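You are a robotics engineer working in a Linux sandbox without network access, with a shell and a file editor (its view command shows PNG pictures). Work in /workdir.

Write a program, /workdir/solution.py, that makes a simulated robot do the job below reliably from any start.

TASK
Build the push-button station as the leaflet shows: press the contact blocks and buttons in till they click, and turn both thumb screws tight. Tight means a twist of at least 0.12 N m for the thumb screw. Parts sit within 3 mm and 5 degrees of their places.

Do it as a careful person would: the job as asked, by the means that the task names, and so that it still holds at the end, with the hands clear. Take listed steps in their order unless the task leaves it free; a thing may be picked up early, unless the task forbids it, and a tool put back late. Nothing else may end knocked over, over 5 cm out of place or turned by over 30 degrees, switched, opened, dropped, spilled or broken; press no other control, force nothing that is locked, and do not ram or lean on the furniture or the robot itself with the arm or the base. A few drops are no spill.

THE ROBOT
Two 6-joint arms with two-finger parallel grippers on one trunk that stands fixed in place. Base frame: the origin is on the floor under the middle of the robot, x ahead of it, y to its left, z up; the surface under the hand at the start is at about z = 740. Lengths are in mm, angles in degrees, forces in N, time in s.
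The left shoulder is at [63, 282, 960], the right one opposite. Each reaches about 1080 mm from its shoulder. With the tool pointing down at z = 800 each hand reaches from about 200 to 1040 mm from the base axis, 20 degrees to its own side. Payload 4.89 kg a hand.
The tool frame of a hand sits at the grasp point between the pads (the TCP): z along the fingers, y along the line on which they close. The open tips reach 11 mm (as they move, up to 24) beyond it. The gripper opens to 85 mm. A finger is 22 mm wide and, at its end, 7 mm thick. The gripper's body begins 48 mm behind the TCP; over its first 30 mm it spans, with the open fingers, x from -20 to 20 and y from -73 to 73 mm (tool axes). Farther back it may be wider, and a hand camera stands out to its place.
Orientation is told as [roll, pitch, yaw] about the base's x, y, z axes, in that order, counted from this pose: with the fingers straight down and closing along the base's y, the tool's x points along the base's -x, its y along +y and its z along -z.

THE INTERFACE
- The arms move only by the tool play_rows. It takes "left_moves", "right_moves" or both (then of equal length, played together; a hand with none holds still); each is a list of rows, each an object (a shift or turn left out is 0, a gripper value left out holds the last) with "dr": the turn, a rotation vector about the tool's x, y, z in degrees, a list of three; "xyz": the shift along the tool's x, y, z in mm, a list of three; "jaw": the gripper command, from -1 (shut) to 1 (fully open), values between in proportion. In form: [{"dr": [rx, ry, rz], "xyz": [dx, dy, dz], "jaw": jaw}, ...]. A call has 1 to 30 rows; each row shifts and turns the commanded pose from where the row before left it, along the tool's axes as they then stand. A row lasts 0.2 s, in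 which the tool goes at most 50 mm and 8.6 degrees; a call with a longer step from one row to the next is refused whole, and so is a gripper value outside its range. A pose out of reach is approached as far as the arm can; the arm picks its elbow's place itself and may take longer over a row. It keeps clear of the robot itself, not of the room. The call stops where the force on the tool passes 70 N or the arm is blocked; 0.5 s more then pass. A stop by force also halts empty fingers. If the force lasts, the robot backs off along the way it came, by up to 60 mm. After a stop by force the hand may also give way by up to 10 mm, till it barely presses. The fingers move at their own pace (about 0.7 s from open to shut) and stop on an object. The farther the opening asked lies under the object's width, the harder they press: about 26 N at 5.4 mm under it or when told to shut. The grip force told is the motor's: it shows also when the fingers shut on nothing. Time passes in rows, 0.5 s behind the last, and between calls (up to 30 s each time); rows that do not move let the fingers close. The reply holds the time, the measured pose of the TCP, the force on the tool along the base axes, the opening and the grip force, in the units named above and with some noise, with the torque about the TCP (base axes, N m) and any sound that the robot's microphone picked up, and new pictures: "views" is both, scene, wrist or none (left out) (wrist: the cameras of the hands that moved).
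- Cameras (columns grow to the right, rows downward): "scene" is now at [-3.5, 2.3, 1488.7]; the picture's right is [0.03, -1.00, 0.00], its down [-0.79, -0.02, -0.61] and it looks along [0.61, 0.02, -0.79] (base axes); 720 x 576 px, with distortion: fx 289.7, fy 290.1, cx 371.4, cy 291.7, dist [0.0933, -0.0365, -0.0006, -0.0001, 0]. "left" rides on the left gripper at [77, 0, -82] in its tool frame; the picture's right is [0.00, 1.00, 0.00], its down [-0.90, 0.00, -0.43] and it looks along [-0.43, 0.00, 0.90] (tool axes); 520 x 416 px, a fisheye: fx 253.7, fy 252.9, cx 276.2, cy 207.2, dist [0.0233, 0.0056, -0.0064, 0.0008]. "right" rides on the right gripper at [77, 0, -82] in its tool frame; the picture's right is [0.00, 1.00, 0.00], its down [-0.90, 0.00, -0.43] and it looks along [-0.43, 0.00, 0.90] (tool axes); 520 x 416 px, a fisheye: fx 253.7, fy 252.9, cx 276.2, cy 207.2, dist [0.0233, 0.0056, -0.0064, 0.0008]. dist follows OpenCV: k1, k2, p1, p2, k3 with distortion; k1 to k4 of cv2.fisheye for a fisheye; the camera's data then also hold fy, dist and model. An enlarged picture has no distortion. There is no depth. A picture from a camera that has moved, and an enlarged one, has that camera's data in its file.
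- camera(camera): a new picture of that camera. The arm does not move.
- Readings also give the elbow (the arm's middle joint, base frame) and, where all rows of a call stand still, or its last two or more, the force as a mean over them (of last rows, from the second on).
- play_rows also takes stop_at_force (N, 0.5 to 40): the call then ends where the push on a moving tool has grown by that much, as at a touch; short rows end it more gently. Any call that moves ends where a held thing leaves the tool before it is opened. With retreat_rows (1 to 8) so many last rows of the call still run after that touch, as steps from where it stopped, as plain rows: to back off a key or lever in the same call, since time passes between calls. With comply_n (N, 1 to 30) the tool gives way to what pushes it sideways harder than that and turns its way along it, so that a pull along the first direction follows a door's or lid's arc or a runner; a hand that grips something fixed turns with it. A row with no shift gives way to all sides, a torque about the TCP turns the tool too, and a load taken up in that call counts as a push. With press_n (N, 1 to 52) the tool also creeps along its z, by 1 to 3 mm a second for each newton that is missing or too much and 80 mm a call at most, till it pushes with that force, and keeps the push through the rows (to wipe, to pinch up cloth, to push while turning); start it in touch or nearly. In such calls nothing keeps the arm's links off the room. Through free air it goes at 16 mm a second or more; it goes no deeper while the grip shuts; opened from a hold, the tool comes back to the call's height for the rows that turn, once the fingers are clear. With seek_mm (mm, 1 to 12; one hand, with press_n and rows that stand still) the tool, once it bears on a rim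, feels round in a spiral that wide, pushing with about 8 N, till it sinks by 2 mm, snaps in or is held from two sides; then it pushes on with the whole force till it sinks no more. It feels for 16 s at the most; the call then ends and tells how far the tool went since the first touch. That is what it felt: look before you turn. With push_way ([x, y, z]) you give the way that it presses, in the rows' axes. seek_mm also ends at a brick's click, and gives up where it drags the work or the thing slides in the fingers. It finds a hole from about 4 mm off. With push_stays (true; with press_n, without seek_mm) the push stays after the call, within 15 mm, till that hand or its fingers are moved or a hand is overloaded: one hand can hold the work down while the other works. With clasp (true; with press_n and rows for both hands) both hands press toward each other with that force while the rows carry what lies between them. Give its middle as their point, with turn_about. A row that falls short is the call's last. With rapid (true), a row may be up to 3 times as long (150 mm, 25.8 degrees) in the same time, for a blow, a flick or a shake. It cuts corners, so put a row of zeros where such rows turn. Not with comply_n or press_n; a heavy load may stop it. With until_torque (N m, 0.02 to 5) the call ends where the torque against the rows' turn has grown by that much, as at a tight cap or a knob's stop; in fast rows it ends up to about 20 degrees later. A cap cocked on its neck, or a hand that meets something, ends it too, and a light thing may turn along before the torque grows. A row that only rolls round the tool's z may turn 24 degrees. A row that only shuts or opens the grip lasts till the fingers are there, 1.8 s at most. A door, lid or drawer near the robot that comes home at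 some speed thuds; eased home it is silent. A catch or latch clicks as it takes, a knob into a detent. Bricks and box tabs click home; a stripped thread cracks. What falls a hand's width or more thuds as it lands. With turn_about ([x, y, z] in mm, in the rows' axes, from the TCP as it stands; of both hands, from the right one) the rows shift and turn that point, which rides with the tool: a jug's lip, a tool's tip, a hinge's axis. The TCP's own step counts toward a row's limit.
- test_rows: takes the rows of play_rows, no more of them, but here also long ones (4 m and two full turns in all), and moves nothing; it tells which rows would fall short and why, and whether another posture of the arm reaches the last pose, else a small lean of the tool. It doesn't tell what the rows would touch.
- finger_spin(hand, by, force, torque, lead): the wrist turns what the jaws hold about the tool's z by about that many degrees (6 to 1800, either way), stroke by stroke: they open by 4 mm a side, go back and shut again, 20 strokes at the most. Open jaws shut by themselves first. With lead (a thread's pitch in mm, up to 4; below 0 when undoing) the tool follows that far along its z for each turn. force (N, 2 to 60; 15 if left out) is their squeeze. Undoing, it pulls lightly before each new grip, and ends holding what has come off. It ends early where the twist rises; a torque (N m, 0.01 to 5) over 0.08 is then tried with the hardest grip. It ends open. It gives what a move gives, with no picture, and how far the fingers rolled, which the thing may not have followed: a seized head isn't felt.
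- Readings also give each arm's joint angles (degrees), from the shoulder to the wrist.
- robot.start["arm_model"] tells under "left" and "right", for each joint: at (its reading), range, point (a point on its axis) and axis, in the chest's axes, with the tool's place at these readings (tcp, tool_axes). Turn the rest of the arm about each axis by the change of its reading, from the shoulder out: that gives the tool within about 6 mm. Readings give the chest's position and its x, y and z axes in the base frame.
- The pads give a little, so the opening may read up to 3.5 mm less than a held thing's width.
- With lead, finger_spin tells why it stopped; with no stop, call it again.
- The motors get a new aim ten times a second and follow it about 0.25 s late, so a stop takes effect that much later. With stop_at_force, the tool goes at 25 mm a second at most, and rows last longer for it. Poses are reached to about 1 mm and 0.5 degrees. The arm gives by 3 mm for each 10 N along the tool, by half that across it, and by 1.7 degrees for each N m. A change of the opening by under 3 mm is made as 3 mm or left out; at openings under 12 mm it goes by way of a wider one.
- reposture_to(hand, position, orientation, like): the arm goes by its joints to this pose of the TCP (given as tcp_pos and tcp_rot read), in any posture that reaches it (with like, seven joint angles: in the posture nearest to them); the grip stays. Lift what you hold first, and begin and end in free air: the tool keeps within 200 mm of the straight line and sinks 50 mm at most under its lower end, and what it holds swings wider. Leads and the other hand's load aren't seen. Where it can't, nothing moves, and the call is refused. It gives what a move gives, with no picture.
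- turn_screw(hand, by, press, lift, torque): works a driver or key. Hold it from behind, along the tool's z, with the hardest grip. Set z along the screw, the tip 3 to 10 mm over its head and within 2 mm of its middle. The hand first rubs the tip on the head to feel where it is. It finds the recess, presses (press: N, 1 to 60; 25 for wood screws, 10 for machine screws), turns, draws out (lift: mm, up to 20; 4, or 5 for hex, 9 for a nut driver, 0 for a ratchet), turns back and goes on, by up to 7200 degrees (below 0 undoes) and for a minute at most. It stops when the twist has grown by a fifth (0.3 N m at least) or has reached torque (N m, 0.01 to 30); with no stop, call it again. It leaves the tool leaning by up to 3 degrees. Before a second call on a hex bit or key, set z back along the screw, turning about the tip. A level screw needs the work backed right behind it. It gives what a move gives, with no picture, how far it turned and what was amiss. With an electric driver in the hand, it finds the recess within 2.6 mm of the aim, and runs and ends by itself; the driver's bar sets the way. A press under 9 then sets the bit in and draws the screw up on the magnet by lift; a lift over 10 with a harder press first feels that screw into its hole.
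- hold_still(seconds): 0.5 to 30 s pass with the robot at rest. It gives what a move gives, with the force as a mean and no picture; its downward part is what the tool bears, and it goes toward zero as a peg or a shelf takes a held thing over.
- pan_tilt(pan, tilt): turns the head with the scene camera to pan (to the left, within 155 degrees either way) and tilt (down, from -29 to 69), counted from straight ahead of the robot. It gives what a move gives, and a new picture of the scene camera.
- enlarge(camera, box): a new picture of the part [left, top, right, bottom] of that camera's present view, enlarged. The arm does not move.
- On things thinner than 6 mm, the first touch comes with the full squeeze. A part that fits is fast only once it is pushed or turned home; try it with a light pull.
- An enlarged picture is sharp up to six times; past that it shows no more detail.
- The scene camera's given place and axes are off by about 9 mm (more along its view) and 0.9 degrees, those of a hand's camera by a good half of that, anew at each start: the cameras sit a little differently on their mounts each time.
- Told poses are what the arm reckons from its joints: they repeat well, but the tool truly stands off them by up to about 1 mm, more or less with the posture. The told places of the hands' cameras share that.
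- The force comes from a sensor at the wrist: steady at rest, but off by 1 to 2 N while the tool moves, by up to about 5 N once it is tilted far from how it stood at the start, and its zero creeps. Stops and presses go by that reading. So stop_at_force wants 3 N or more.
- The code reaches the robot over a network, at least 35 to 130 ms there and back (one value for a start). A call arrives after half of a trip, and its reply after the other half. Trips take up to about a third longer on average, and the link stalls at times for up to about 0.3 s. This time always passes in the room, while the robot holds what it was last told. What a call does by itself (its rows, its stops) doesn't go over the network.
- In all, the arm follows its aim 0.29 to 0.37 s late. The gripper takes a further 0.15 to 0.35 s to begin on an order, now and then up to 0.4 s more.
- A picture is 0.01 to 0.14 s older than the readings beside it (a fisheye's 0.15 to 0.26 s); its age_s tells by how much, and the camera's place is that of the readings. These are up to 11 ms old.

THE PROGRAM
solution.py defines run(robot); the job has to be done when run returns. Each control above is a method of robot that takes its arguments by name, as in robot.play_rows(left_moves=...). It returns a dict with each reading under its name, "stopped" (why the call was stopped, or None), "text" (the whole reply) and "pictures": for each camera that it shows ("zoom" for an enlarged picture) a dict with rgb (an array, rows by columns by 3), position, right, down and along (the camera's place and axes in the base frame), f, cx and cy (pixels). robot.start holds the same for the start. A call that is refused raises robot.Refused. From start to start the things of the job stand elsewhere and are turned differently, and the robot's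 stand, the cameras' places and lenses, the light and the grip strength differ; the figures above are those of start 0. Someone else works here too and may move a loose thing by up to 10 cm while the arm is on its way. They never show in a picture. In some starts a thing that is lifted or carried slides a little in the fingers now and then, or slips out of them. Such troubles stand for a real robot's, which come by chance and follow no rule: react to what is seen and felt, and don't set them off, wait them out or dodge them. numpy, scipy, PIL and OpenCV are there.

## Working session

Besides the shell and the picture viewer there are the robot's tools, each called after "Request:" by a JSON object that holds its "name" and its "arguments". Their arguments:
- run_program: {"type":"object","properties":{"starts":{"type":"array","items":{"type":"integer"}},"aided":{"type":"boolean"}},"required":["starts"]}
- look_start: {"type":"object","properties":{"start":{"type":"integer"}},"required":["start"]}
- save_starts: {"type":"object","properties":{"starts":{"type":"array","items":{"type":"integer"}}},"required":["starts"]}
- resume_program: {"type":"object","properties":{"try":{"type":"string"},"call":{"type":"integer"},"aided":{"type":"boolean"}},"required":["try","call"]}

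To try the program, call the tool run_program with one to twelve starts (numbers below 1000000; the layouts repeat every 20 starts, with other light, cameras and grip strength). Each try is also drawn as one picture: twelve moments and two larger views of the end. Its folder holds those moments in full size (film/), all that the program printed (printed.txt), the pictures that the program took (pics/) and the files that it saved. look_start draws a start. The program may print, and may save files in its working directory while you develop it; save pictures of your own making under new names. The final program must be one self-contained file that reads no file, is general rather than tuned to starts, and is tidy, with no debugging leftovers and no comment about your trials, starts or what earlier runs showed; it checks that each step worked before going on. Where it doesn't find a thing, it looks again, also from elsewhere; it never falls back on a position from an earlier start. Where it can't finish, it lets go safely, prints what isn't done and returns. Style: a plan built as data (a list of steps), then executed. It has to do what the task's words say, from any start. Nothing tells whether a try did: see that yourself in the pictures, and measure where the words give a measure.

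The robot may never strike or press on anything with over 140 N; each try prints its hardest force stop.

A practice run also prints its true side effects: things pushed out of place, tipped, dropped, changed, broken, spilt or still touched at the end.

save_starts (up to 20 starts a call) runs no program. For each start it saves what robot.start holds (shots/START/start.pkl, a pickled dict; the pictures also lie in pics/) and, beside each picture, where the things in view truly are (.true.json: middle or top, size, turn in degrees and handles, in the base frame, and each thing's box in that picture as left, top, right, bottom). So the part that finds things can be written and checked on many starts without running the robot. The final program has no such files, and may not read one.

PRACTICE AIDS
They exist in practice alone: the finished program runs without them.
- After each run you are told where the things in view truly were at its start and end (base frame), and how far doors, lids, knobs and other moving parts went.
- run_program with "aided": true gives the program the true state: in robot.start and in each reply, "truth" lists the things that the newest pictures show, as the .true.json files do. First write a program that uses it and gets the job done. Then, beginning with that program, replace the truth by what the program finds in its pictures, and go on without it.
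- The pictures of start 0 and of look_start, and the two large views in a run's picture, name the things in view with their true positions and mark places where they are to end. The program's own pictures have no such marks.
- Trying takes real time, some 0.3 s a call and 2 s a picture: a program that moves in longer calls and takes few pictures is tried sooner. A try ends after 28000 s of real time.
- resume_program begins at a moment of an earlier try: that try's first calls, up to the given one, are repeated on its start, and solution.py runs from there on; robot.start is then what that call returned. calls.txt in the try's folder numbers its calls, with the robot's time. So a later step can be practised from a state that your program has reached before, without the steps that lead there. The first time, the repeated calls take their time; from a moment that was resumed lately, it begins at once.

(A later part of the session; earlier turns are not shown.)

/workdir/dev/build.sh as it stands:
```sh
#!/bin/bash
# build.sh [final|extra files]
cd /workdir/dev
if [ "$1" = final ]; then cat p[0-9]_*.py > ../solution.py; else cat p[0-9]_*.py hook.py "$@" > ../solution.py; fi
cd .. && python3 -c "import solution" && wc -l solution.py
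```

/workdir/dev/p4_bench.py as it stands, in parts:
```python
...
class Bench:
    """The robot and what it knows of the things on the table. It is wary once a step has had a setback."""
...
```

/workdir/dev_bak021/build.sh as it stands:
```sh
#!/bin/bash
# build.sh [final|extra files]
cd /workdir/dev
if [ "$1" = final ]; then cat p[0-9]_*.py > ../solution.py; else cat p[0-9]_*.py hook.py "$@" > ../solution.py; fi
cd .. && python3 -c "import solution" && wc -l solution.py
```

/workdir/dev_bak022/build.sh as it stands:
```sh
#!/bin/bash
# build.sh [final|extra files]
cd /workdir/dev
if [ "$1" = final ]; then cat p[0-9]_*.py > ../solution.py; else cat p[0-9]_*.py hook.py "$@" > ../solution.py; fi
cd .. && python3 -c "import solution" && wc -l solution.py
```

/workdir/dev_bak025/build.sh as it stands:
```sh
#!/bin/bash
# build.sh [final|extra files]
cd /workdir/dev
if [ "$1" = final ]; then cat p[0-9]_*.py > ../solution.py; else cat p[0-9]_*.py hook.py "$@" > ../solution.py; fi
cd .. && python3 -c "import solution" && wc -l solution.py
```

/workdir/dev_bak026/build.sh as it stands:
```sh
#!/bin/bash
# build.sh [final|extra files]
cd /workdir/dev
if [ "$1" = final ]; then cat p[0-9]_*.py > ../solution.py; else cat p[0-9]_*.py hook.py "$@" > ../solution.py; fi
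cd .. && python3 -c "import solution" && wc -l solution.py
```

```bash
cd /workdir; dev/build.sh
```

```text
1790 solution.py
```

Request:
{"name": "run_program", "arguments": {"starts": [21,22,23,28,29,30,31,35,36,37,33,26], "aided": true}}

```text
start 21: the program ran to its end; ended at 1032 s after 407 calls; force stops 0; side effects: none; picture: runs/027_start21/film.png
truly, at the start (base frame, mm): station base middle [478.0, 136.0, 762.0], turned -160.0 degrees; station lid middle [641.0, -153.0, 753.0], turned -117.0 degrees; contact block middle [489.0, -52.0, 747.0], turned -70.0 degrees; push button middle [409.0, -199.0, 756.0], turned 112.0 degrees; contact block middle [602.0, 319.0, 747.0], turned 107.0 degrees; push button middle [403.0, -106.0, 756.0], turned 141.0 degrees; contact block middle [479.0, 267.0, 747.0], turned 2.0 degrees; push button middle [554.0, 21.0, 756.0], turned -174.0 degrees; contact block middle [435.0, 317.0, 747.0], turned -99.0 degrees; mushroom button middle [503.0, -115.0, 762.0], turned -72.0 degrees; thumb screw middle [713.0, 218.0, 759.0], turned 68.0 degrees; thumb screw middle [694.0, 172.0, 759.0], turned 68.0 degrees; screw stand middle [704.0, 195.0, 750.0], turned -112.0 degrees; leaflet middle [864.0, -47.0, 873.0], turned -92.0 degrees; shipping label middle [613.0, -530.0, 815.0], turned -90.0 degrees
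truly, at the end (base frame, mm): station base middle [474.0, 134.0, 762.0], turned -161.0 degrees; station lid middle [466.0, 132.0, 775.0], turned -161.0 degrees; contact block middle [486.0, 138.0, 758.0], turned -161.0 degrees; push button middle [526.0, 152.0, 791.0], turned 118.0 degrees; contact block middle [446.0, 124.0, 758.0], turned 19.0 degrees; push button middle [486.0, 138.0, 791.0], turned 151.0 degrees; contact block middle [525.0, 152.0, 758.0], turned 19.0 degrees; push button middle [446.0, 125.0, 791.0], turned -168.0 degrees; contact block middle [407.0, 110.0, 758.0], turned 19.0 degrees; mushroom button middle [407.0, 111.0, 796.0], turned -69.0 degrees; thumb screw middle [370.0, 98.0, 787.0], turned 68.0 degrees; thumb screw middle [562.0, 165.0, 787.0], turned 32.0 degrees
The station is built.

start 22: the program ran to its end; ended at 1115 s after 432 calls; force stops 0; side effects: none; picture: runs/027_start22/film.png
truly, at the start (base frame, mm): station base middle [525.0, 35.0, 762.0], turned -91.0 degrees; station lid middle [400.0, -60.0, 753.0], turned 115.0 degrees; contact block middle [646.0, 74.0, 747.0], turned -105.0 degrees; push button middle [612.0, -20.0, 756.0], turned 147.0 degrees; contact block middle [540.0, 389.0, 747.0], turned -59.0 degrees; push button middle [491.0, -336.0, 756.0], turned 139.0 degrees; contact block middle [622.0, 150.0, 747.0], turned -65.0 degrees; push button middle [523.0, -258.0, 756.0], turned 81.0 degrees; contact block middle [528.0, 246.0, 747.0], turned -27.0 degrees; mushroom button middle [344.0, -311.0, 762.0], turned -146.0 degrees; thumb screw middle [655.0, 334.0, 759.0], turned 58.0 degrees; thumb screw middle [629.0, 292.0, 759.0], turned 58.0 degrees; screw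 stand middle [642.0, 313.0, 750.0], turned -122.0 degrees; shipping label middle [613.0, -530.0, 815.0], turned -90.0 degrees; label feeder middle [651.0, -530.0, 777.0], turned -90.0 degrees; leaflet middle [843.0, -1.0, 873.0], turned -84.0 degrees
truly, at the end (base frame, mm): station base middle [523.0, 35.0, 762.0], turned -91.0 degrees; station lid middle [523.0, 26.0, 775.0], turned -91.0 degrees; contact block middle [524.0, 89.0, 758.0], turned 90.0 degrees; push button middle [524.0, 89.0, 791.0], turned 95.0 degrees; contact block middle [523.0, 5.0, 758.0], turned 89.0 degrees; push button middle [523.0, 47.0, 791.0], turned 73.0 degrees; contact block middle [524.0, 47.0, 758.0], turned 90.0 degrees; push button middle [523.0, 5.0, 791.0], turned 12.0 degrees; contact block middle [523.0, -37.0, 758.0], turned 90.0 degrees; mushroom button middle [522.0, -37.0, 796.0], turned -78.0 degrees; thumb screw middle [522.0, -76.0, 787.0], turned 48.0 degrees; thumb screw middle [525.0, 128.0, 787.0], turned 43.0 degrees
third green contact block: the fingers met 0 mm instead of the green block
The station is built.

start 23: the program ran to its end; ended at 1142 s after 477 calls; force stops 0; side effects: none; picture: runs/027_start23/film.png
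truly, at the start (base frame, mm): station base middle [601.0, -58.0, 762.0], turned -174.0 degrees; station lid middle [642.0, -261.0, 753.0], turned 164.0 degrees; contact block middle [482.0, 332.0, 747.0], turned -107.0 degrees; push button middle [417.0, -201.0, 756.0], turned -40.0 degrees; contact block middle [661.0, 173.0, 747.0], turned 52.0 degrees; push button middle [418.0, -106.0, 756.0], turned 174.0 degrees; contact block middle [482.0, 116.0, 747.0], turned -173.0 degrees; push button middle [431.0, -52.0, 756.0], turned 83.0 degrees; contact block middle [735.0, 93.0, 747.0], turned -104.0 degrees; mushroom button middle [395.0, -394.0, 762.0], turned 27.0 degrees; thumb screw middle [644.0, 95.0, 759.0], turned 119.0 degrees; thumb screw middle [668.0, 51.0, 759.0], turned 119.0 degrees; shipping label middle [663.0, -630.0, 815.0], turned -90.0 degrees; screw stand middle [656.0, 73.0, 750.0], turned -61.0 degrees; label feeder middle [701.0, -630.0, 777.0], turned -90.0 degrees; wrist camera middle [553.0, -620.0, 758.0], turned -86.0 degrees
truly, at the end (base frame, mm): station base middle [598.0, -62.0, 762.0], turned -174.0 degrees; station lid middle [590.0, -63.0, 775.0], turned -174.0 degrees; contact block middle [569.0, -66.0, 758.0], turned 6.0 degrees; push button middle [653.0, -56.0, 791.0], turned -46.0 degrees; contact block middle [611.0, -61.0, 758.0], turned 6.0 degrees; push button middle [611.0, -61.0, 791.0], turned -174.0 degrees; contact block middle [652.0, -57.0, 758.0], turned 6.0 degrees; push button middle [569.0, -65.0, 791.0], turned 106.0 degrees; contact block middle [527.0, -70.0, 758.0], turned 5.0 degrees; mushroom button middle [527.0, -70.0, 796.0], turned 32.0 degrees; thumb screw middle [488.0, -74.0, 787.0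], turned 120.0 degrees; thumb screw middle [691.0, -52.0, 787.0], turned 75.0 degrees
lid: the lid slipped out of the right hand
white button: the white button slipped out of the right hand
The station is built.

start 28: the program ran to its end; ended at 1149 s after 465 calls; force stops 0; side effects: none; picture: runs/027_start28/film.png
truly, at the start (base frame, mm): station base middle [447.0, 61.0, 762.0], turned 85.0 degrees; station lid middle [565.0, -8.0, 753.0], turned 91.0 degrees; contact block middle [648.0, 169.0, 747.0], turned -44.0 degrees; push button middle [373.0, -248.0, 756.0], turned -46.0 degrees; contact block middle [498.0, 366.0, 747.0], turned -75.0 degrees; push button middle [534.0, -382.0, 756.0], turned -82.0 degrees; contact block middle [326.0, 192.0, 747.0], turned 0.0 degrees; push button middle [328.0, -65.0, 756.0], turned -38.0 degrees; contact block middle [597.0, 241.0, 747.0], turned -134.0 degrees; mushroom button middle [574.0, -290.0, 762.0], turned -68.0 degrees; thumb screw middle [525.0, 294.0, 759.0], turned 71.0 degrees; thumb screw middle [509.0, 246.0, 759.0], turned 71.0 degrees; screw stand middle [517.0, 270.0, 750.0], turned -109.0 degrees; shipping label middle [563.0, -580.0, 815.0], turned -90.0 degrees; label feeder middle [601.0, -580.0, 777.0], turned -90.0 degrees; leaflet middle [803.0, 49.0, 873.0], turned -89.0 degrees
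truly, at the end (base frame, mm): station base middle [442.0, 54.0, 762.0], turned 84.0 degrees; station lid middle [443.0, 62.0, 775.0], turned 84.0 degrees; contact block middle [440.0, 41.0, 758.0], turned 84.0 degrees; push button middle [436.0, -1.0, 791.0], turned 10.0 degrees; contact block middle [445.0, 83.0, 758.0], turned 85.0 degrees; push button middle [440.0, 41.0, 791.0], turned -150.0 degrees; contact block middle [436.0, -1.0, 758.0], turned 85.0 degrees; push button middle [445.0, 83.0, 791.0], turned -99.0 degrees; contact block middle [449.0, 125.0, 758.0], turned 84.0 degrees; mushroom button middle [449.0, 125.0, 796.0], turned 156.0 degrees; thumb screw middle [453.0, 164.0, 787.0], turned 43.0 degrees; thumb screw middle [432.0, -39.0, 787.0], turned 44.0 degrees
mushroom button: the mushroom button slipped out of the right hand
The station is built.

start 29: the program ran to its end; ended at 1135 s after 473 calls; force stops 0; side effects: none; picture: runs/027_start29/film.png
truly, at the start (base frame, mm): station base middle [437.0, -8.0, 762.0], turned -80.0 degrees; station lid middle [629.0, 99.0, 753.0], turned 78.0 degrees; contact block middle [533.0, 185.0, 747.0], turned -56.0 degrees; push button middle [525.0, -16.0, 756.0], turned 131.0 degrees; contact block middle [541.0, 54.0, 747.0], turned 95.0 degrees; push button middle [621.0, -98.0, 756.0], turned -50.0 degrees; contact block middle [468.0, 296.0, 747.0], turned -161.0 degrees; push button middle [365.0, -302.0, 756.0], turned -111.0 degrees; contact block middle [391.0, 269.0, 747.0], turned 90.0 degrees; mushroom button middle [433.0, -209.0, 762.0], turned 147.0 degrees; thumb screw middle [525.0, 317.0, 759.0], turned 93.0 degrees; thumb screw middle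 [527.0, 267.0, 759.0], turned 93.0 degrees; shipping label middle [613.0, -480.0, 815.0], turned -90.0 degrees; screw stand middle [526.0, 292.0, 750.0], turned -87.0 degrees; label feeder middle [651.0, -480.0, 777.0], turned -90.0 degrees; leaflet middle [840.0, 171.0, 873.0], turned -98.0 degrees
truly, at the end (base frame, mm): station base middle [436.0, -9.0, 762.0], turned -79.0 degrees; station lid middle [437.0, -18.0, 775.0], turned -79.0 degrees; contact block middle [433.0, 3.0, 758.0], turned 101.0 degrees; push button middle [425.0, 44.0, 791.0], turned 95.0 degrees; contact block middle [425.0, 44.0, 758.0], turned 102.0 degrees; push button middle [433.0, 3.0, 791.0], turned 19.0 degrees; contact block middle [441.0, -38.0, 758.0], turned 102.0 degrees; push button middle [441.0, -39.0, 791.0], turned -171.0 degrees; contact block middle [449.0, -80.0, 758.0], turned 101.0 degrees; mushroom button middle [449.0, -80.0, 796.0], turned -145.0 degrees; thumb screw middle [457.0, -118.0, 787.0], turned 83.0 degrees; thumb screw middle [418.0, 82.0, 787.0], turned 88.0 degrees
red contact block: the red block has been moved
second thumb screw: the thumb screw did not come tight: it turns too hard, or the strokes slip, at about 0.21 N m
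The station is built.

start 30: the program ran to its end; ended at 1032 s after 398 calls; force stops 0; side effects: none; picture: runs/027_start30/film.png
truly, at the start (base frame, mm): station base middle [351.0, -14.0, 762.0], turned -87.0 degrees; station lid middle [599.0, 8.0, 753.0], turned 74.0 degrees; contact block middle [438.0, 270.0, 747.0], turned -151.0 degrees; push button middle [495.0, -241.0, 756.0], turned -7.0 degrees; contact block middle [746.0, 320.0, 747.0], turned -75.0 degrees; push button middle [467.0, -118.0, 756.0], turned -108.0 degrees; contact block middle [420.0, 169.0, 747.0], turned 133.0 degrees; push button middle [619.0, -223.0, 756.0], turned -125.0 degrees; contact block middle [571.0, 376.0, 747.0], turned 74.0 degrees; mushroom button middle [449.0, 3.0, 762.0], turned -30.0 degrees; thumb screw middle [533.0, 257.0, 759.0], turned 113.0 degrees; thumb screw middle [553.0, 211.0, 759.0], turned 113.0 degrees; screw stand middle [543.0, 234.0, 750.0], turned -67.0 degrees; shipping label middle [613.0, -580.0, 815.0], turned -90.0 degrees; leaflet middle [813.0, 57.0, 873.0], turned -85.0 degrees; label feeder middle [651.0, -580.0, 777.0], turned -90.0 degrees
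truly, at the end (base frame, mm): station base middle [348.0, -16.0, 762.0], turned -86.0 degrees; station lid middle [349.0, -24.0, 775.0], turned -86.0 degrees; contact block middle [347.0, -3.0, 758.0], turned 94.0 degrees; push button middle [345.0, 39.0, 791.0], turned -72.0 degrees; contact block middle [350.0, -45.0, 758.0], turned 93.0 degrees; push button middle [348.0, -3.0, 791.0], turned -56.0 degrees; contact block middle [344.0, 39.0, 758.0], turned 94.0 degrees; push button middle [350.0, -45.0, 791.0], turned 170.0 degrees; contact block middle [353.0, -87.0, 758.0], turned 94.0 degrees; mushroom button middle [353.0, -87.0, 796.0], turned 27.0 degrees; thumb screw middle [355.0, -126.0, 787.0], turned 103.0 degrees; thumb screw middle [342.0, 78.0, 787.0], turned 114.0 degrees
The station is built.

start 31: the program ran to its end; ended at 1121 s after 438 calls; force stops 0; side effects: none; picture: runs/027_start31/film.png
truly, at the start (base frame, mm): station base middle [448.0, 86.0, 762.0], turned -85.0 degrees; station lid middle [656.0, -83.0, 753.0], turned -72.0 degrees; contact block middle [506.0, 265.0, 747.0], turned -168.0 degrees; push button middle [543.0, -70.0, 756.0], turned 147.0 degrees; contact block middle [602.0, 91.0, 747.0], turned -86.0 degrees; push button middle [392.0, -132.0, 756.0], turned -43.0 degrees; contact block middle [450.0, 335.0, 747.0], turned -97.0 degrees; push button middle [394.0, -372.0, 756.0], turned 120.0 degrees; contact block middle [648.0, 245.0, 747.0], turned -94.0 degrees; mushroom button middle [409.0, -264.0, 762.0], turned -121.0 degrees; thumb screw middle [638.0, 350.0, 759.0], turned 114.0 degrees; thumb screw middle [659.0, 304.0, 759.0], turned 114.0 degrees; screw stand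 middle [648.0, 327.0, 750.0], turned -66.0 degrees; shipping label middle [663.0, -530.0, 815.0], turned -90.0 degrees; label feeder middle [701.0, -530.0, 777.0], turned -90.0 degrees; wrist camera middle [553.0, -520.0, 758.0], turned -86.0 degrees
truly, at the end (base frame, mm): station base middle [449.0, 76.0, 762.0], turned -85.0 degrees; station lid middle [450.0, 68.0, 775.0], turned -85.0 degrees; contact block middle [444.0, 131.0, 758.0], turned 95.0 degrees; push button middle [445.0, 131.0, 791.0], turned 104.0 degrees; contact block middle [448.0, 89.0, 758.0], turned 95.0 degrees; push button middle [448.0, 89.0, 791.0], turned -97.0 degrees; contact block middle [451.0, 47.0, 758.0], turned 95.0 degrees; push button middle [451.0, 47.0, 791.0], turned 70.0 degrees; contact block middle [454.0, 5.0, 758.0], turned 95.0 degrees; mushroom button middle [455.0, 5.0, 796.0], turned 174.0 degrees; thumb screw middle [457.0, -34.0, 787.0], turned 85.0 degrees; thumb screw middle [441.0, 170.0, 787.0], turned 102.0 degrees
first green contact block: the fingers met 0 mm instead of the green block
The station is built.

start 35: the program ran to its end; ended at 1073 s after 439 calls; force stops 0; side effects: none; picture: runs/027_start35/film.png
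truly, at the start (base frame, mm): station base middle [308.0, -69.0, 762.0], turned -82.0 degrees; station lid middle [549.0, -13.0, 753.0], turned -79.0 degrees; contact block middle [405.0, 164.0, 747.0], turned 127.0 degrees; push button middle [356.0, -317.0, 756.0], turned 176.0 degrees; contact block middle [608.0, 257.0, 747.0], turned 165.0 degrees; push button middle [407.0, -91.0, 756.0], turned -118.0 degrees; contact block middle [328.0, 101.0, 747.0], turned 121.0 degrees; push button middle [489.0, -382.0, 756.0], turned -15.0 degrees; contact block middle [254.0, 178.0, 747.0], turned -3.0 degrees; mushroom button middle [354.0, -247.0, 762.0], turned 141.0 degrees; thumb screw middle [436.0, 299.0, 759.0], turned 76.0 degrees; thumb screw middle [425.0, 251.0, 759.0], turned 76.0 degrees; shipping label middle [513.0, -580.0, 815.0], turned -90.0 degrees; label feeder middle [551.0, -580.0, 777.0], turned -90.0 degrees; wrist camera middle [403.0, -570.0, 758.0], turned -86.0 degrees; leaflet middle [771.0, -21.0, 873.0], turned -89.0 degrees
truly, at the end (base frame, mm): station base middle [308.0, -69.0, 762.0], turned -83.0 degrees; station lid middle [309.0, -77.0, 775.0], turned -83.0 degrees; contact block middle [306.0, -57.0, 758.0], turned 97.0 degrees; push button middle [301.0, -15.0, 791.0], turned 117.0 degrees; contact block middle [312.0, -99.0, 758.0], turned 97.0 degrees; push button middle [306.0, -57.0, 791.0], turned -164.0 degrees; contact block middle [301.0, -15.0, 758.0], turned 97.0 degrees; push button middle [312.0, -98.0, 791.0], turned -61.0 degrees; contact block middle [317.0, -140.0, 758.0], turned 97.0 degrees; mushroom button middle [317.0, -140.0, 796.0], turned 78.0 degrees; thumb screw middle [296.0, 23.0, 787.0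], turned -7.0 degrees; thumb screw middle [322.0, -179.0, 787.0], turned 63.0 degrees
truly, parts that move: shipping carton left top flap turns from 90 (shut) to 0 (open) degrees: 0 at the start, 0 to 0 on the way, 0 at the end
second green contact block: the green block has been moved
The station is built.

start 36: the program ran to its end; ended at 1089 s after 427 calls; force stops 0; side effects: none; picture: runs/027_start36/film.png
truly, at the start (base frame, mm): station base middle [514.0, 26.0, 762.0], turned -88.0 degrees; station lid middle [656.0, -8.0, 753.0], turned -98.0 degrees; contact block middle [675.0, 251.0, 747.0], turned -117.0 degrees; push button middle [511.0, -367.0, 756.0], turned 117.0 degrees; contact block middle [607.0, 197.0, 747.0], turned -174.0 degrees; push button middle [604.0, -260.0, 756.0], turned 123.0 degrees; contact block middle [401.0, 235.0, 747.0], turned -60.0 degrees; push button middle [430.0, 55.0, 756.0], turned 43.0 degrees; contact block middle [375.0, 110.0, 747.0], turned -91.0 degrees; mushroom button middle [391.0, -135.0, 762.0], turned -77.0 degrees; thumb screw middle [516.0, 255.0, 759.0], turned 98.0 degrees; thumb screw middle [522.0, 205.0, 759.0], turned 98.0 degrees; screw stand middle [519.0, 230.0, 750.0], turned -82.0 degrees; shipping label middle [613.0, -530.0, 815.0], turned -90.0 degrees; label feeder middle [651.0, -530.0, 777.0], turned -90.0 degrees; wrist camera middle [503.0, -520.0, 758.0], turned -86.0 degrees
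truly, at the end (base frame, mm): station base middle [514.0, 24.0, 762.0], turned -91.0 degrees; station lid middle [514.0, 16.0, 775.0], turned -91.0 degrees; contact block middle [514.0, -5.0, 758.0], turned 89.0 degrees; push button middle [515.0, 79.0, 791.0], turned 64.0 degrees; contact block middle [516.0, 79.0, 758.0], turned 89.0 degrees; push button middle [514.0, 37.0, 791.0], turned 55.0 degrees; contact block middle [515.0, 37.0, 758.0], turned 89.0 degrees; push button middle [513.0, -5.0, 791.0], turned 100.0 degrees; contact block middle [513.0, -47.0, 758.0], turned 89.0 degrees; mushroom button middle [512.0, -47.0, 796.0], turned -131.0 degrees; thumb screw middle [512.0, -86.0, 787.0], turned 76.0 degrees; thumb screw middle [517.0, 118.0, 787.0], turned 87.0 degrees
first green contact block: the fingers met 0 mm instead of the green block
The station is built.

start 37: the program ran to its end; ended at 1063 s after 420 calls; force stops 0; side effects: none; picture: runs/027_start37/film.png
truly, at the start (base frame, mm): station base middle [512.0, 38.0, 762.0], turned -93.0 degrees; station lid middle [635.0, -9.0, 753.0], turned -107.0 degrees; contact block middle [417.0, -46.0, 747.0], turned 147.0 degrees; push button middle [459.0, -335.0, 756.0], turned -44.0 degrees; contact block middle [446.0, 295.0, 747.0], turned -127.0 degrees; push button middle [481.0, -222.0, 756.0], turned -51.0 degrees; contact block middle [380.0, 368.0, 747.0], turned -3.0 degrees; push button middle [422.0, -259.0, 756.0], turned -160.0 degrees; contact block middle [565.0, 402.0, 747.0], turned -49.0 degrees; mushroom button middle [337.0, 81.0, 762.0], turned -160.0 degrees; thumb screw middle [619.0, 284.0, 759.0], turned 88.0 degrees; thumb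 screw middle [618.0, 234.0, 759.0], turned 88.0 degrees; screw stand middle [618.0, 259.0, 750.0], turned -92.0 degrees; shipping label middle [613.0, -530.0, 815.0], turned -90.0 degrees; label feeder middle [651.0, -530.0, 777.0], turned -90.0 degrees; wrist camera middle [503.0, -520.0, 758.0], turned -86.0 degrees
truly, at the end (base frame, mm): station base middle [508.0, 37.0, 762.0], turned -93.0 degrees; station lid middle [508.0, 29.0, 775.0], turned -93.0 degrees; contact block middle [511.0, 92.0, 758.0], turned -93.0 degrees; push button middle [511.0, 92.0, 791.0], turned -99.0 degrees; contact block middle [509.0, 50.0, 758.0], turned 87.0 degrees; push button middle [509.0, 50.0, 791.0], turned 19.0 degrees; contact block middle [507.0, 8.0, 758.0], turned 87.0 degrees; push button middle [507.0, 8.0, 791.0], turned -93.0 degrees; contact block middle [504.0, -34.0, 758.0], turned 87.0 degrees; mushroom button middle [505.0, -34.0, 796.0], turned -102.0 degrees; thumb screw middle [502.0, -73.0, 787.0], turned 53.0 degrees; thumb screw middle [513.0, 131.0, 787.0], turned 69.0 degrees
red contact block: the red block slipped out of the right hand
The station is built.

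start 33: the program ran to its end; ended at 1056 s after 403 calls; force stops 0; side effects: none; picture: runs/027_start33/film.png
truly, at the start (base frame, mm): station base middle [599.0, 39.0, 762.0], turned 76.0 degrees; station lid middle [721.0, 131.0, 753.0], turned -83.0 degrees; contact block middle [736.0, 341.0, 747.0], turned 127.0 degrees; push button middle [732.0, -69.0, 756.0], turned 166.0 degrees; contact block middle [394.0, 421.0, 747.0], turned -10.0 degrees; push button middle [485.0, -153.0, 756.0], turned -7.0 degrees; contact block middle [537.0, 223.0, 747.0], turned 173.0 degrees; push button middle [653.0, -172.0, 756.0], turned 2.0 degrees; contact block middle [529.0, 338.0, 747.0], turned -9.0 degrees; mushroom button middle [520.0, -301.0, 762.0], turned -125.0 degrees; thumb screw middle [631.0, 350.0, 759.0], turned 84.0 degrees; thumb screw middle [626.0, 300.0, 759.0], turned 84.0 degrees; screw stand middle [629.0, 325.0, 750.0], turned -96.0 degrees; shipping label middle [663.0, -480.0, 815.0], turned -90.0 degrees; label feeder middle [701.0, -480.0, 777.0], turned -90.0 degrees; wrist camera middle [553.0, -470.0, 758.0], turned -86.0 degrees
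truly, at the end (base frame, mm): station base middle [596.0, 34.0, 762.0], turned 77.0 degrees; station lid middle [598.0, 43.0, 775.0], turned 77.0 degrees; contact block middle [593.0, 22.0, 758.0], turned 77.0 degrees; push button middle [584.0, -19.0, 791.0], turned -149.0 degrees; contact block middle [602.0, 63.0, 758.0], turned 77.0 degrees; push button middle [593.0, 22.0, 791.0], turned 36.0 degrees; contact block middle [583.0, -19.0, 758.0], turned 78.0 degrees; push button middle [603.0, 63.0, 791.0], turned 47.0 degrees; contact block middle [612.0, 104.0, 758.0], turned 77.0 degrees; mushroom button middle [612.0, 104.0, 796.0], turned -62.0 degrees; thumb screw middle [621.0, 142.0, 787.0], turned 83.0 degrees; thumb screw middle [575.0, -57.0, 787.0], turned 37.0 degrees
The station is built.

start 26: the program ran to its end; ended at 1183 s after 482 calls; force stops 0; side effects: none; picture: runs/027_start26/film.png
truly, at the start (base frame, mm): station base middle [708.0, -278.0, 762.0], turned 174.0 degrees; station lid middle [701.0, -93.0, 753.0], turned 83.0 degrees; contact block middle [548.0, 12.0, 747.0], turned 73.0 degrees; push button middle [465.0, -146.0, 756.0], turned -95.0 degrees; contact block middle [513.0, 271.0, 747.0], turned 109.0 degrees; push button middle [658.0, -366.0, 756.0], turned -116.0 degrees; contact block middle [686.0, 79.0, 747.0], turned 61.0 degrees; push button middle [584.0, -88.0, 756.0], turned -96.0 degrees; contact block middle [590.0, 304.0, 747.0], turned -13.0 degrees; mushroom button middle [544.0, -425.0, 762.0], turned 109.0 degrees; thumb screw middle [724.0, 216.0, 759.0], turned 91.0 degrees; thumb screw middle [724.0, 166.0, 759.0], turned 91.0 degrees; shipping label middle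 [713.0, -580.0, 815.0], turned -90.0 degrees; stick box middle [490.0, -525.0, 754.0], turned -90.0 degrees; wrist camera middle [603.0, -570.0, 758.0], turned -86.0 degrees; sensor box middle [490.0, -618.0, 758.0], turned -90.0 degrees
truly, at the end (base frame, mm): station base middle [699.0, -285.0, 762.0], turned 176.0 degrees; station lid middle [690.0, -285.0, 775.0], turned 176.0 degrees; contact block middle [753.0, -289.0, 758.0], turned 176.0 degrees; push button middle [753.0, -289.0, 791.0], turned -178.0 degrees; contact block middle [669.0, -283.0, 758.0], turned 176.0 degrees; push button middle [711.0, -286.0, 791.0], turned -110.0 degrees; contact block middle [711.0, -286.0, 758.0], turned 176.0 degrees; push button middle [670.0, -283.0, 791.0], turned -98.0 degrees; contact block middle [627.0, -280.0, 758.0], turned 175.0 degrees; mushroom button middle [628.0, -280.0, 796.0], turned 102.0 degrees; thumb screw middle [589.0, -277.0, 787.0], turned 84.0 degrees; thumb screw middle [792.0, -292.0, 787.0], turned 78.0 degrees
second green contact block: the green block did not go in
green button: the green button slipped out of the right hand
The station is built.
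```

```bash
cd /workdir; grep -h "FITTED" runs/027_*/dbg.txt | awk '{print $NF}' | sort | uniq -c; grep -H "finger_spin" runs/027_*/dbg.txt | cut -c1-230 | sed 's/runs.027_//' | head -40; grep -H -B12 -A14 '!! second thumb' runs/027_start29/dbg.txt | cut -c22-230; grep -B14 -A3 '!! second green' runs/027_start26/dbg.txt | cut -c1-230
```

```text
    132 0
start21/dbg.txt:525 v38    finger_spin {'fingers rolled': 1040.0, 'strokes': 7}
start21/dbg.txt:587 v38    finger_spin {'fingers rolled': 900.0, 'strokes': 6}
start21/dbg.txt:623 v38    finger_spin {'stopped': 'the twist at the wrist rose to the torque asked for', 'fingers rolled': 227.0, 'strokes': 4}
start21/dbg.txt:744 v44    finger_spin {'fingers rolled': 1080.0, 'strokes': 7}
start21/dbg.txt:807 v44    finger_spin {'fingers rolled': 920.0, 'strokes': 6}
start21/dbg.txt:842 v44    finger_spin {'stopped': 'the twist at the wrist rose to the torque asked for', 'fingers rolled': 181.0, 'strokes': 4}
start22/dbg.txt:591 v46    finger_spin {'fingers rolled': 1070.0, 'strokes': 7}
start22/dbg.txt:657 v46    finger_spin {'fingers rolled': 900.0, 'strokes': 6}
start22/dbg.txt:694 v46    finger_spin {'stopped': 'the twist at the wrist rose to the torque asked for', 'fingers rolled': 200.0, 'strokes': 4}
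start22/dbg.txt:819 v52    finger_spin {'fingers rolled': 1080.0, 'strokes': 7}
start22/dbg.txt:883 v52    finger_spin {'fingers rolled': 910.0, 'strokes': 6}
start22/dbg.txt:919 v52    finger_spin {'stopped': 'the twist at the wrist rose to the torque asked for', 'fingers rolled': 181.0, 'strokes': 4}
start23/dbg.txt:579 v46    finger_spin {'fingers rolled': 1040.0, 'strokes': 7}
start23/dbg.txt:640 v46    finger_spin {'fingers rolled': 900.0, 'strokes': 6}
start23/dbg.txt:676 v46    finger_spin {'stopped': 'the twist at the wrist rose to the torque asked for', 'fingers rolled': 229.0, 'strokes': 4}
start23/dbg.txt:787 v52    finger_spin {'fingers rolled': 1080.0, 'strokes': 7}
start23/dbg.txt:849 v52    finger_spin {'fingers rolled': 920.0, 'strokes': 6}
start23/dbg.txt:877 v52    finger_spin {'stopped': 'the twist at the wrist rose to the torque asked for', 'fingers rolled': 158.0, 'strokes': 3}
start26/dbg.txt:563 v40    finger_spin {'fingers rolled': 1050.0, 'strokes': 7}
start26/dbg.txt:626 v40    finger_spin {'fingers rolled': 900.0, 'strokes': 6}
start26/dbg.txt:661 v40    finger_spin {'stopped': 'the twist at the wrist rose to the torque asked for', 'fingers rolled': 227.0, 'strokes': 4}
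start26/dbg.txt:780 v46    finger_spin {'fingers rolled': 1080.0, 'strokes': 7}
start26/dbg.txt:844 v46    finger_spin {'fingers rolled': 910.0, 'strokes': 6}
start26/dbg.txt:881 v46    finger_spin {'stopped': 'the twist at the wrist rose to the torque asked for', 'fingers rolled': 181.0, 'strokes': 4}
start28/dbg.txt:549 v38    finger_spin {'fingers rolled': 1080.0, 'strokes': 7}
start28/dbg.txt:614 v38    finger_spin {'fingers rolled': 900.0, 'strokes': 6}
start28/dbg.txt:648 v38    finger_spin {'stopped': 'the twist at the wrist rose to the torque asked for', 'fingers rolled': 182.0, 'strokes': 4}
start28/dbg.txt:764 v44    finger_spin {'fingers rolled': 1060.0, 'strokes': 7}
start28/dbg.txt:828 v44    finger_spin {'fingers rolled': 900.0, 'strokes': 6}
start28/dbg.txt:864 v44    finger_spin {'stopped': 'the twist at the wrist rose to the torque asked for', 'fingers rolled': 204.0, 'strokes': 4}
start29/dbg.txt:582 v46    finger_spin {'fingers rolled': 1080.0, 'strokes': 7}
start29/dbg.txt:644 v46    finger_spin {'fingers rolled': 910.0, 'strokes': 6}
start29/dbg.txt:670 v46    finger_spin {'stopped': 'the twist at the wrist rose to the torque asked for', 'fingers rolled': 150.0, 'strokes': 3}
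start29/dbg.txt:786 v52    finger_spin {'fingers rolled': 1080.0, 'strokes': 7}
start29/dbg.txt:848 v52    finger_spin {'fingers rolled': 920.0, 'strokes': 6}
start29/dbg.txt:876 v52    finger_spin {'stopped': 'it turns too hard, or the strokes slip, at about 0.21 N m', 'fingers rolled': 140.0, 'strokes': 3}
start29/dbg.txt:939 v58    finger_spin {'stopped': 'the twist at the wrist rose to the torque asked for', 'fingers rolled': 1.0, 'strokes': 2}
start30/dbg.txt:534 v38    finger_spin {'fingers rolled': 1080.0, 'strokes': 7}
start30/dbg.txt:599 v38    finger_spin {'fingers rolled': 910.0, 'strokes': 6}
start30/dbg.txt:634 v38    finger_spin {'stopped': 'the twist at the wrist rose to the torque asked for', 'fingers rolled': 181.0, 'strokes': 4}
txt-698 v50 feel  -> 0.36 [-0.2 -0.3 -0. ] 
txt-705 v51 check_load left  -> None mid[0.1, 0.4, 23.6] pitch0.3 s0.68 err[-0.2, 0.1, 0.4] truetilt 0 vs 0 
txt-705 v51 sight_station  -> [439.6, -15.5, 739.8]/[0.0, 0.0, -78.7] s0.85 
txt-709 v51 feel  -> 0.02 [0. 0. 0.] 
txt-712 v51    play_rows {'stopped': 'stopped in row 10 (left hand): touch'}
txt-712 v51 feel  -> 7.02 [0.3 0.1 7. ] 
txt-716 v52 sight_station  -> [439.9, -15.3, 739.8]/[0.0, 0.0, -78.7] s0.82 
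txt-716 v52 misfit  left second thumb screw -> [0.41 4.55 0.31]  
txt-721 v52 feel  -> 0.51 [ 0.3 -0.4  0.2] 
txt-786 v52    finger_spin {'fingers rolled': 1080.0, 'strokes': 7}
txt-848 v52    finger_spin {'fingers rolled': 920.0, 'strokes': 6}
txt-876 v52    finger_spin {'stopped': 'it turns too hard, or the strokes slip, at about 0.21 N m', 'fingers rolled': 140.0, 'strokes': 3}
txt:878 v52 !! second thumb screw: the thumb screw did not come tight: it turns too hard, or the strokes slip, at about 0.21 N m
txt-885 v53 survey  -> None <station t0 [439.9, -15.3, 775.0] y-78.7 s0.00> clutter 3695 MISSING ['thumb screw'] (1.5s)
txt-905 v56 sight_station  -> [439.1, -13.7, 740.5]/[0.0, 0.0, -78.9] s0.71 
txt-905 v56 locate  right thumb screw [439.9, -15.3, 775.0] 150 [[459.8, -115.3, 772.0]/[0.0, 0.0, -78.7]] -> <thumb screw t3 [459.2, -113.3, 795.4] y-85.0 s0.76> true thumb screw err[0.1, 0.4, 0.4] tilt 0 (8.
txt-917 v57 sight_station  -> [438.4, -13.3, 739.9]/[0.0, 0.0, -78.9] s0.89 
txt-917 v57 misfit  right second thumb screw -> [0.26 0.29 0.40]  
txt-918 v58 sight_station  -> [438.4, -13.2, 739.9]/[0.0, 0.0, -78.8] s0.88 
txt-918 v58 misfit  right second thumb screw -> [0.23 0.29 0.36]  
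txt-924 v58 feel  -> 0.49 [ 0.2 -0.2  0.4] 
txt-939 v58    finger_spin {'stopped': 'the twist at the wrist rose to the torque asked for', 'fingers rolled': 1.0, 'strokes': 2}
txt-944 v59 sight_station  -> [438.1, -13.0, 740.0]/[0.0, 0.0, -78.9] s0.72 
txt-944 v59 misfit  right second thumb screw -> [0.28 0.34 0.44]  
txt-944 v59 FITTED thumb screw thumb screw [1.4, -0.9, 0.0] tilt 0
txt-944 v59 carry_out  second thumb screw -> True  (14.9s)
txt-948 v60 survey  -> None <station t0 [438.1, -13.0, 775.0] y-78.9 s0.00> clutter 3670  
147 v15 measure  left <green block t90 [683.9, 75.8, 747.0] y69.2 s0.85> -> <green block t90 [685.3, 78.2, 747.0] y61.3 s0.96>  
157 v16 feel  -> 0.50 [ 0.  -0.4  0.3] 
159 v16 take  -> None left green block pass32 31.9 mid[-0.3, 0.0, 19.7] pitch-90.0 lean0 
161 v16 feel  -> 0.62 [0.  0.5 0.3] 
168 v17 check_load left  -> None mid[0.0, -0.0, 19.7] pitch-91.1 s0.71 err[-0.0, -0.2, -0.1] truetilt 45 vs 46 
176 v17 feel  -> 0.69 [0.5 0.  0.5] 
178 v17 take  -> None right green block fit14 14.1 mid[0.5, 0.0, 25.1] pitch0.3 lean46 
190 v18 check_load right  -> None mid[0.7, 0.3, 25.7] pitch0.3 s0.77 err[0.3, -0.1, -1.9] truetilt 0 vs 0 
190 v18 sight_station  -> [699.6, -277.2, 740.0]/[0.0, 0.0, 174.6] s0.78 
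194 v18 feel  -> 0.53 [-0.2  0.4  0.3] 
199 v18    play_rows {'stopped': 'stopped in row 4 (right hand): touch'}
199 v18 feel  -> 8.42 [0.  0.4 8.4] 
208 v18    play_rows {'stopped': 'stopped in row 2 (right hand): it sank and bears again, or is held from two sides', 'the right tool went since the first touch': [-2.2, -3.6, -3.5]}
208 v18 press right 7 -> None [ 718.5 -281.6  785.1] 
208 v18 !! second green contact block: the green block did not go in
213 v19 measure  right <station t0 [699.6, -277.2, 751.0] y174.6 s0.00> 110 -> <station t0 [697.9, -279.5, 751.0] y175.3 s0.91>  (3.6s)
219 v20 check_load right  -> None mid[-0.6, 0.4, 28.1] pitch-1.8 s0.79 err[0.1, 0.4, 0.3] truetilt 0 vs 2 
219 v20 sight_station  -> [697.3, -279.1, 740.0]/[0.0, 0.0, 175.2] s0.78 
```

View /workdir/runs/027_start29/film.png

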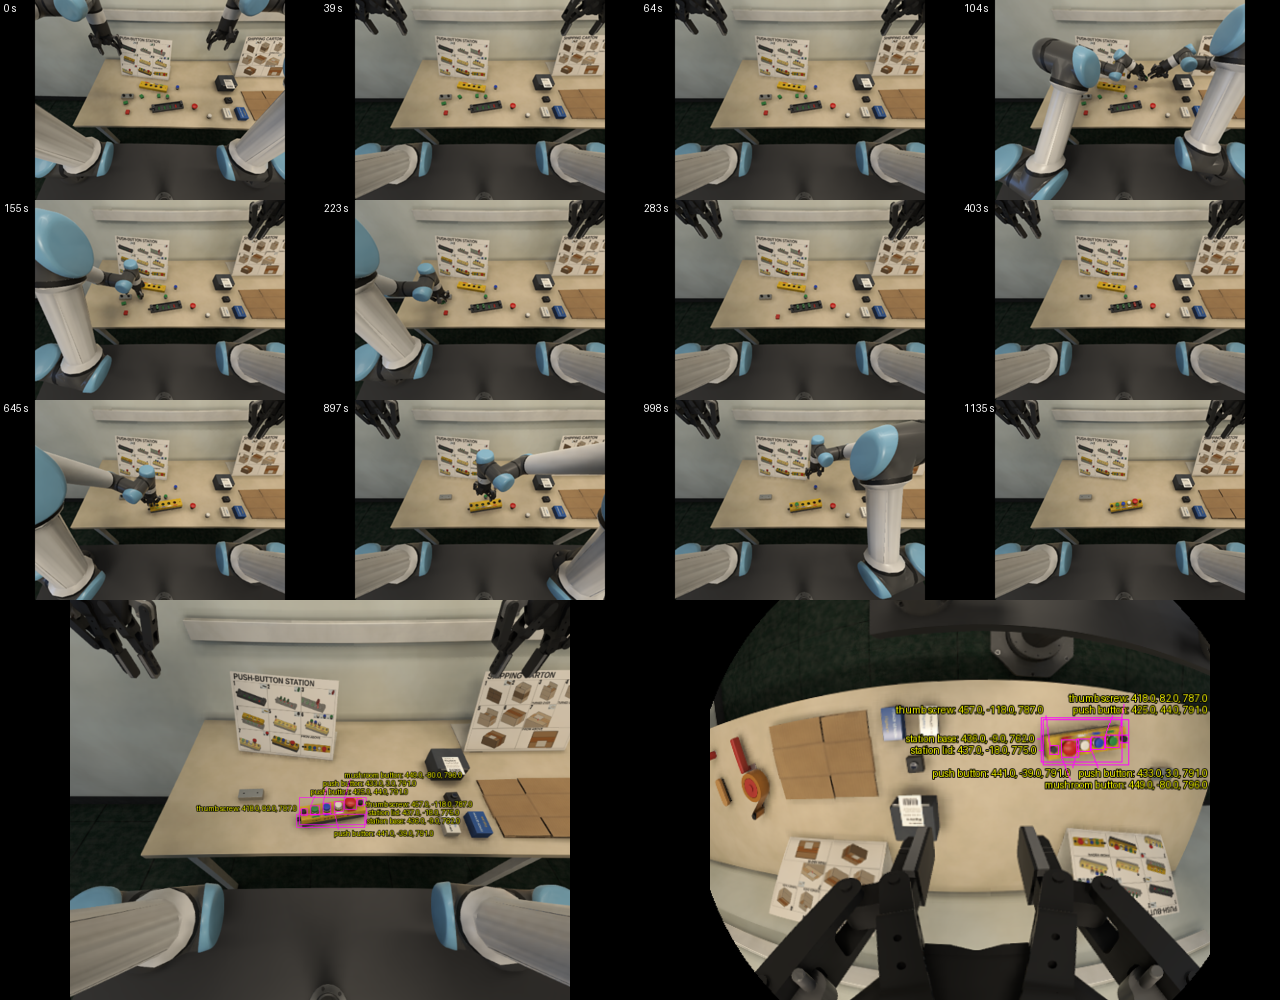

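```bash
cd /workdir; grep -h "finger_spin.*stopped" runs/0[12]*/dbg.txt | sed "s/.*'stopped': //; s/, 'fingers.*//" | sort | uniq -c; dev/build.sh final; awk 'length>130{print FILENAME": "FNR": "length}' dev/p[0-9]*.py; python3 -m pyflakes solution.py 2>&1 | head
```

```text
      1 'it turns too hard, or the strokes slip, at about 0.21 N m'
    101 'the twist at the wrist rose to the torque asked for'
      2 'the twist at the wrist rose to the torque asked for', 'hardest press of base, trunk or arm so far': '82 N', 'stops so far': 4
1699 solution.py
dev/p2_parts.py: 91: 133
dev/p3_robot.py: 146: 134
dev/p3_robot.py: 166: 133
dev/p4_bench.py: 252: 131
dev/p4_bench.py: 291: 134
dev/p4_bench.py: 344: 136
dev/p4_bench.py: 368: 135
dev/p4_bench.py: 369: 133
python3.13: No module named pyflakes
```

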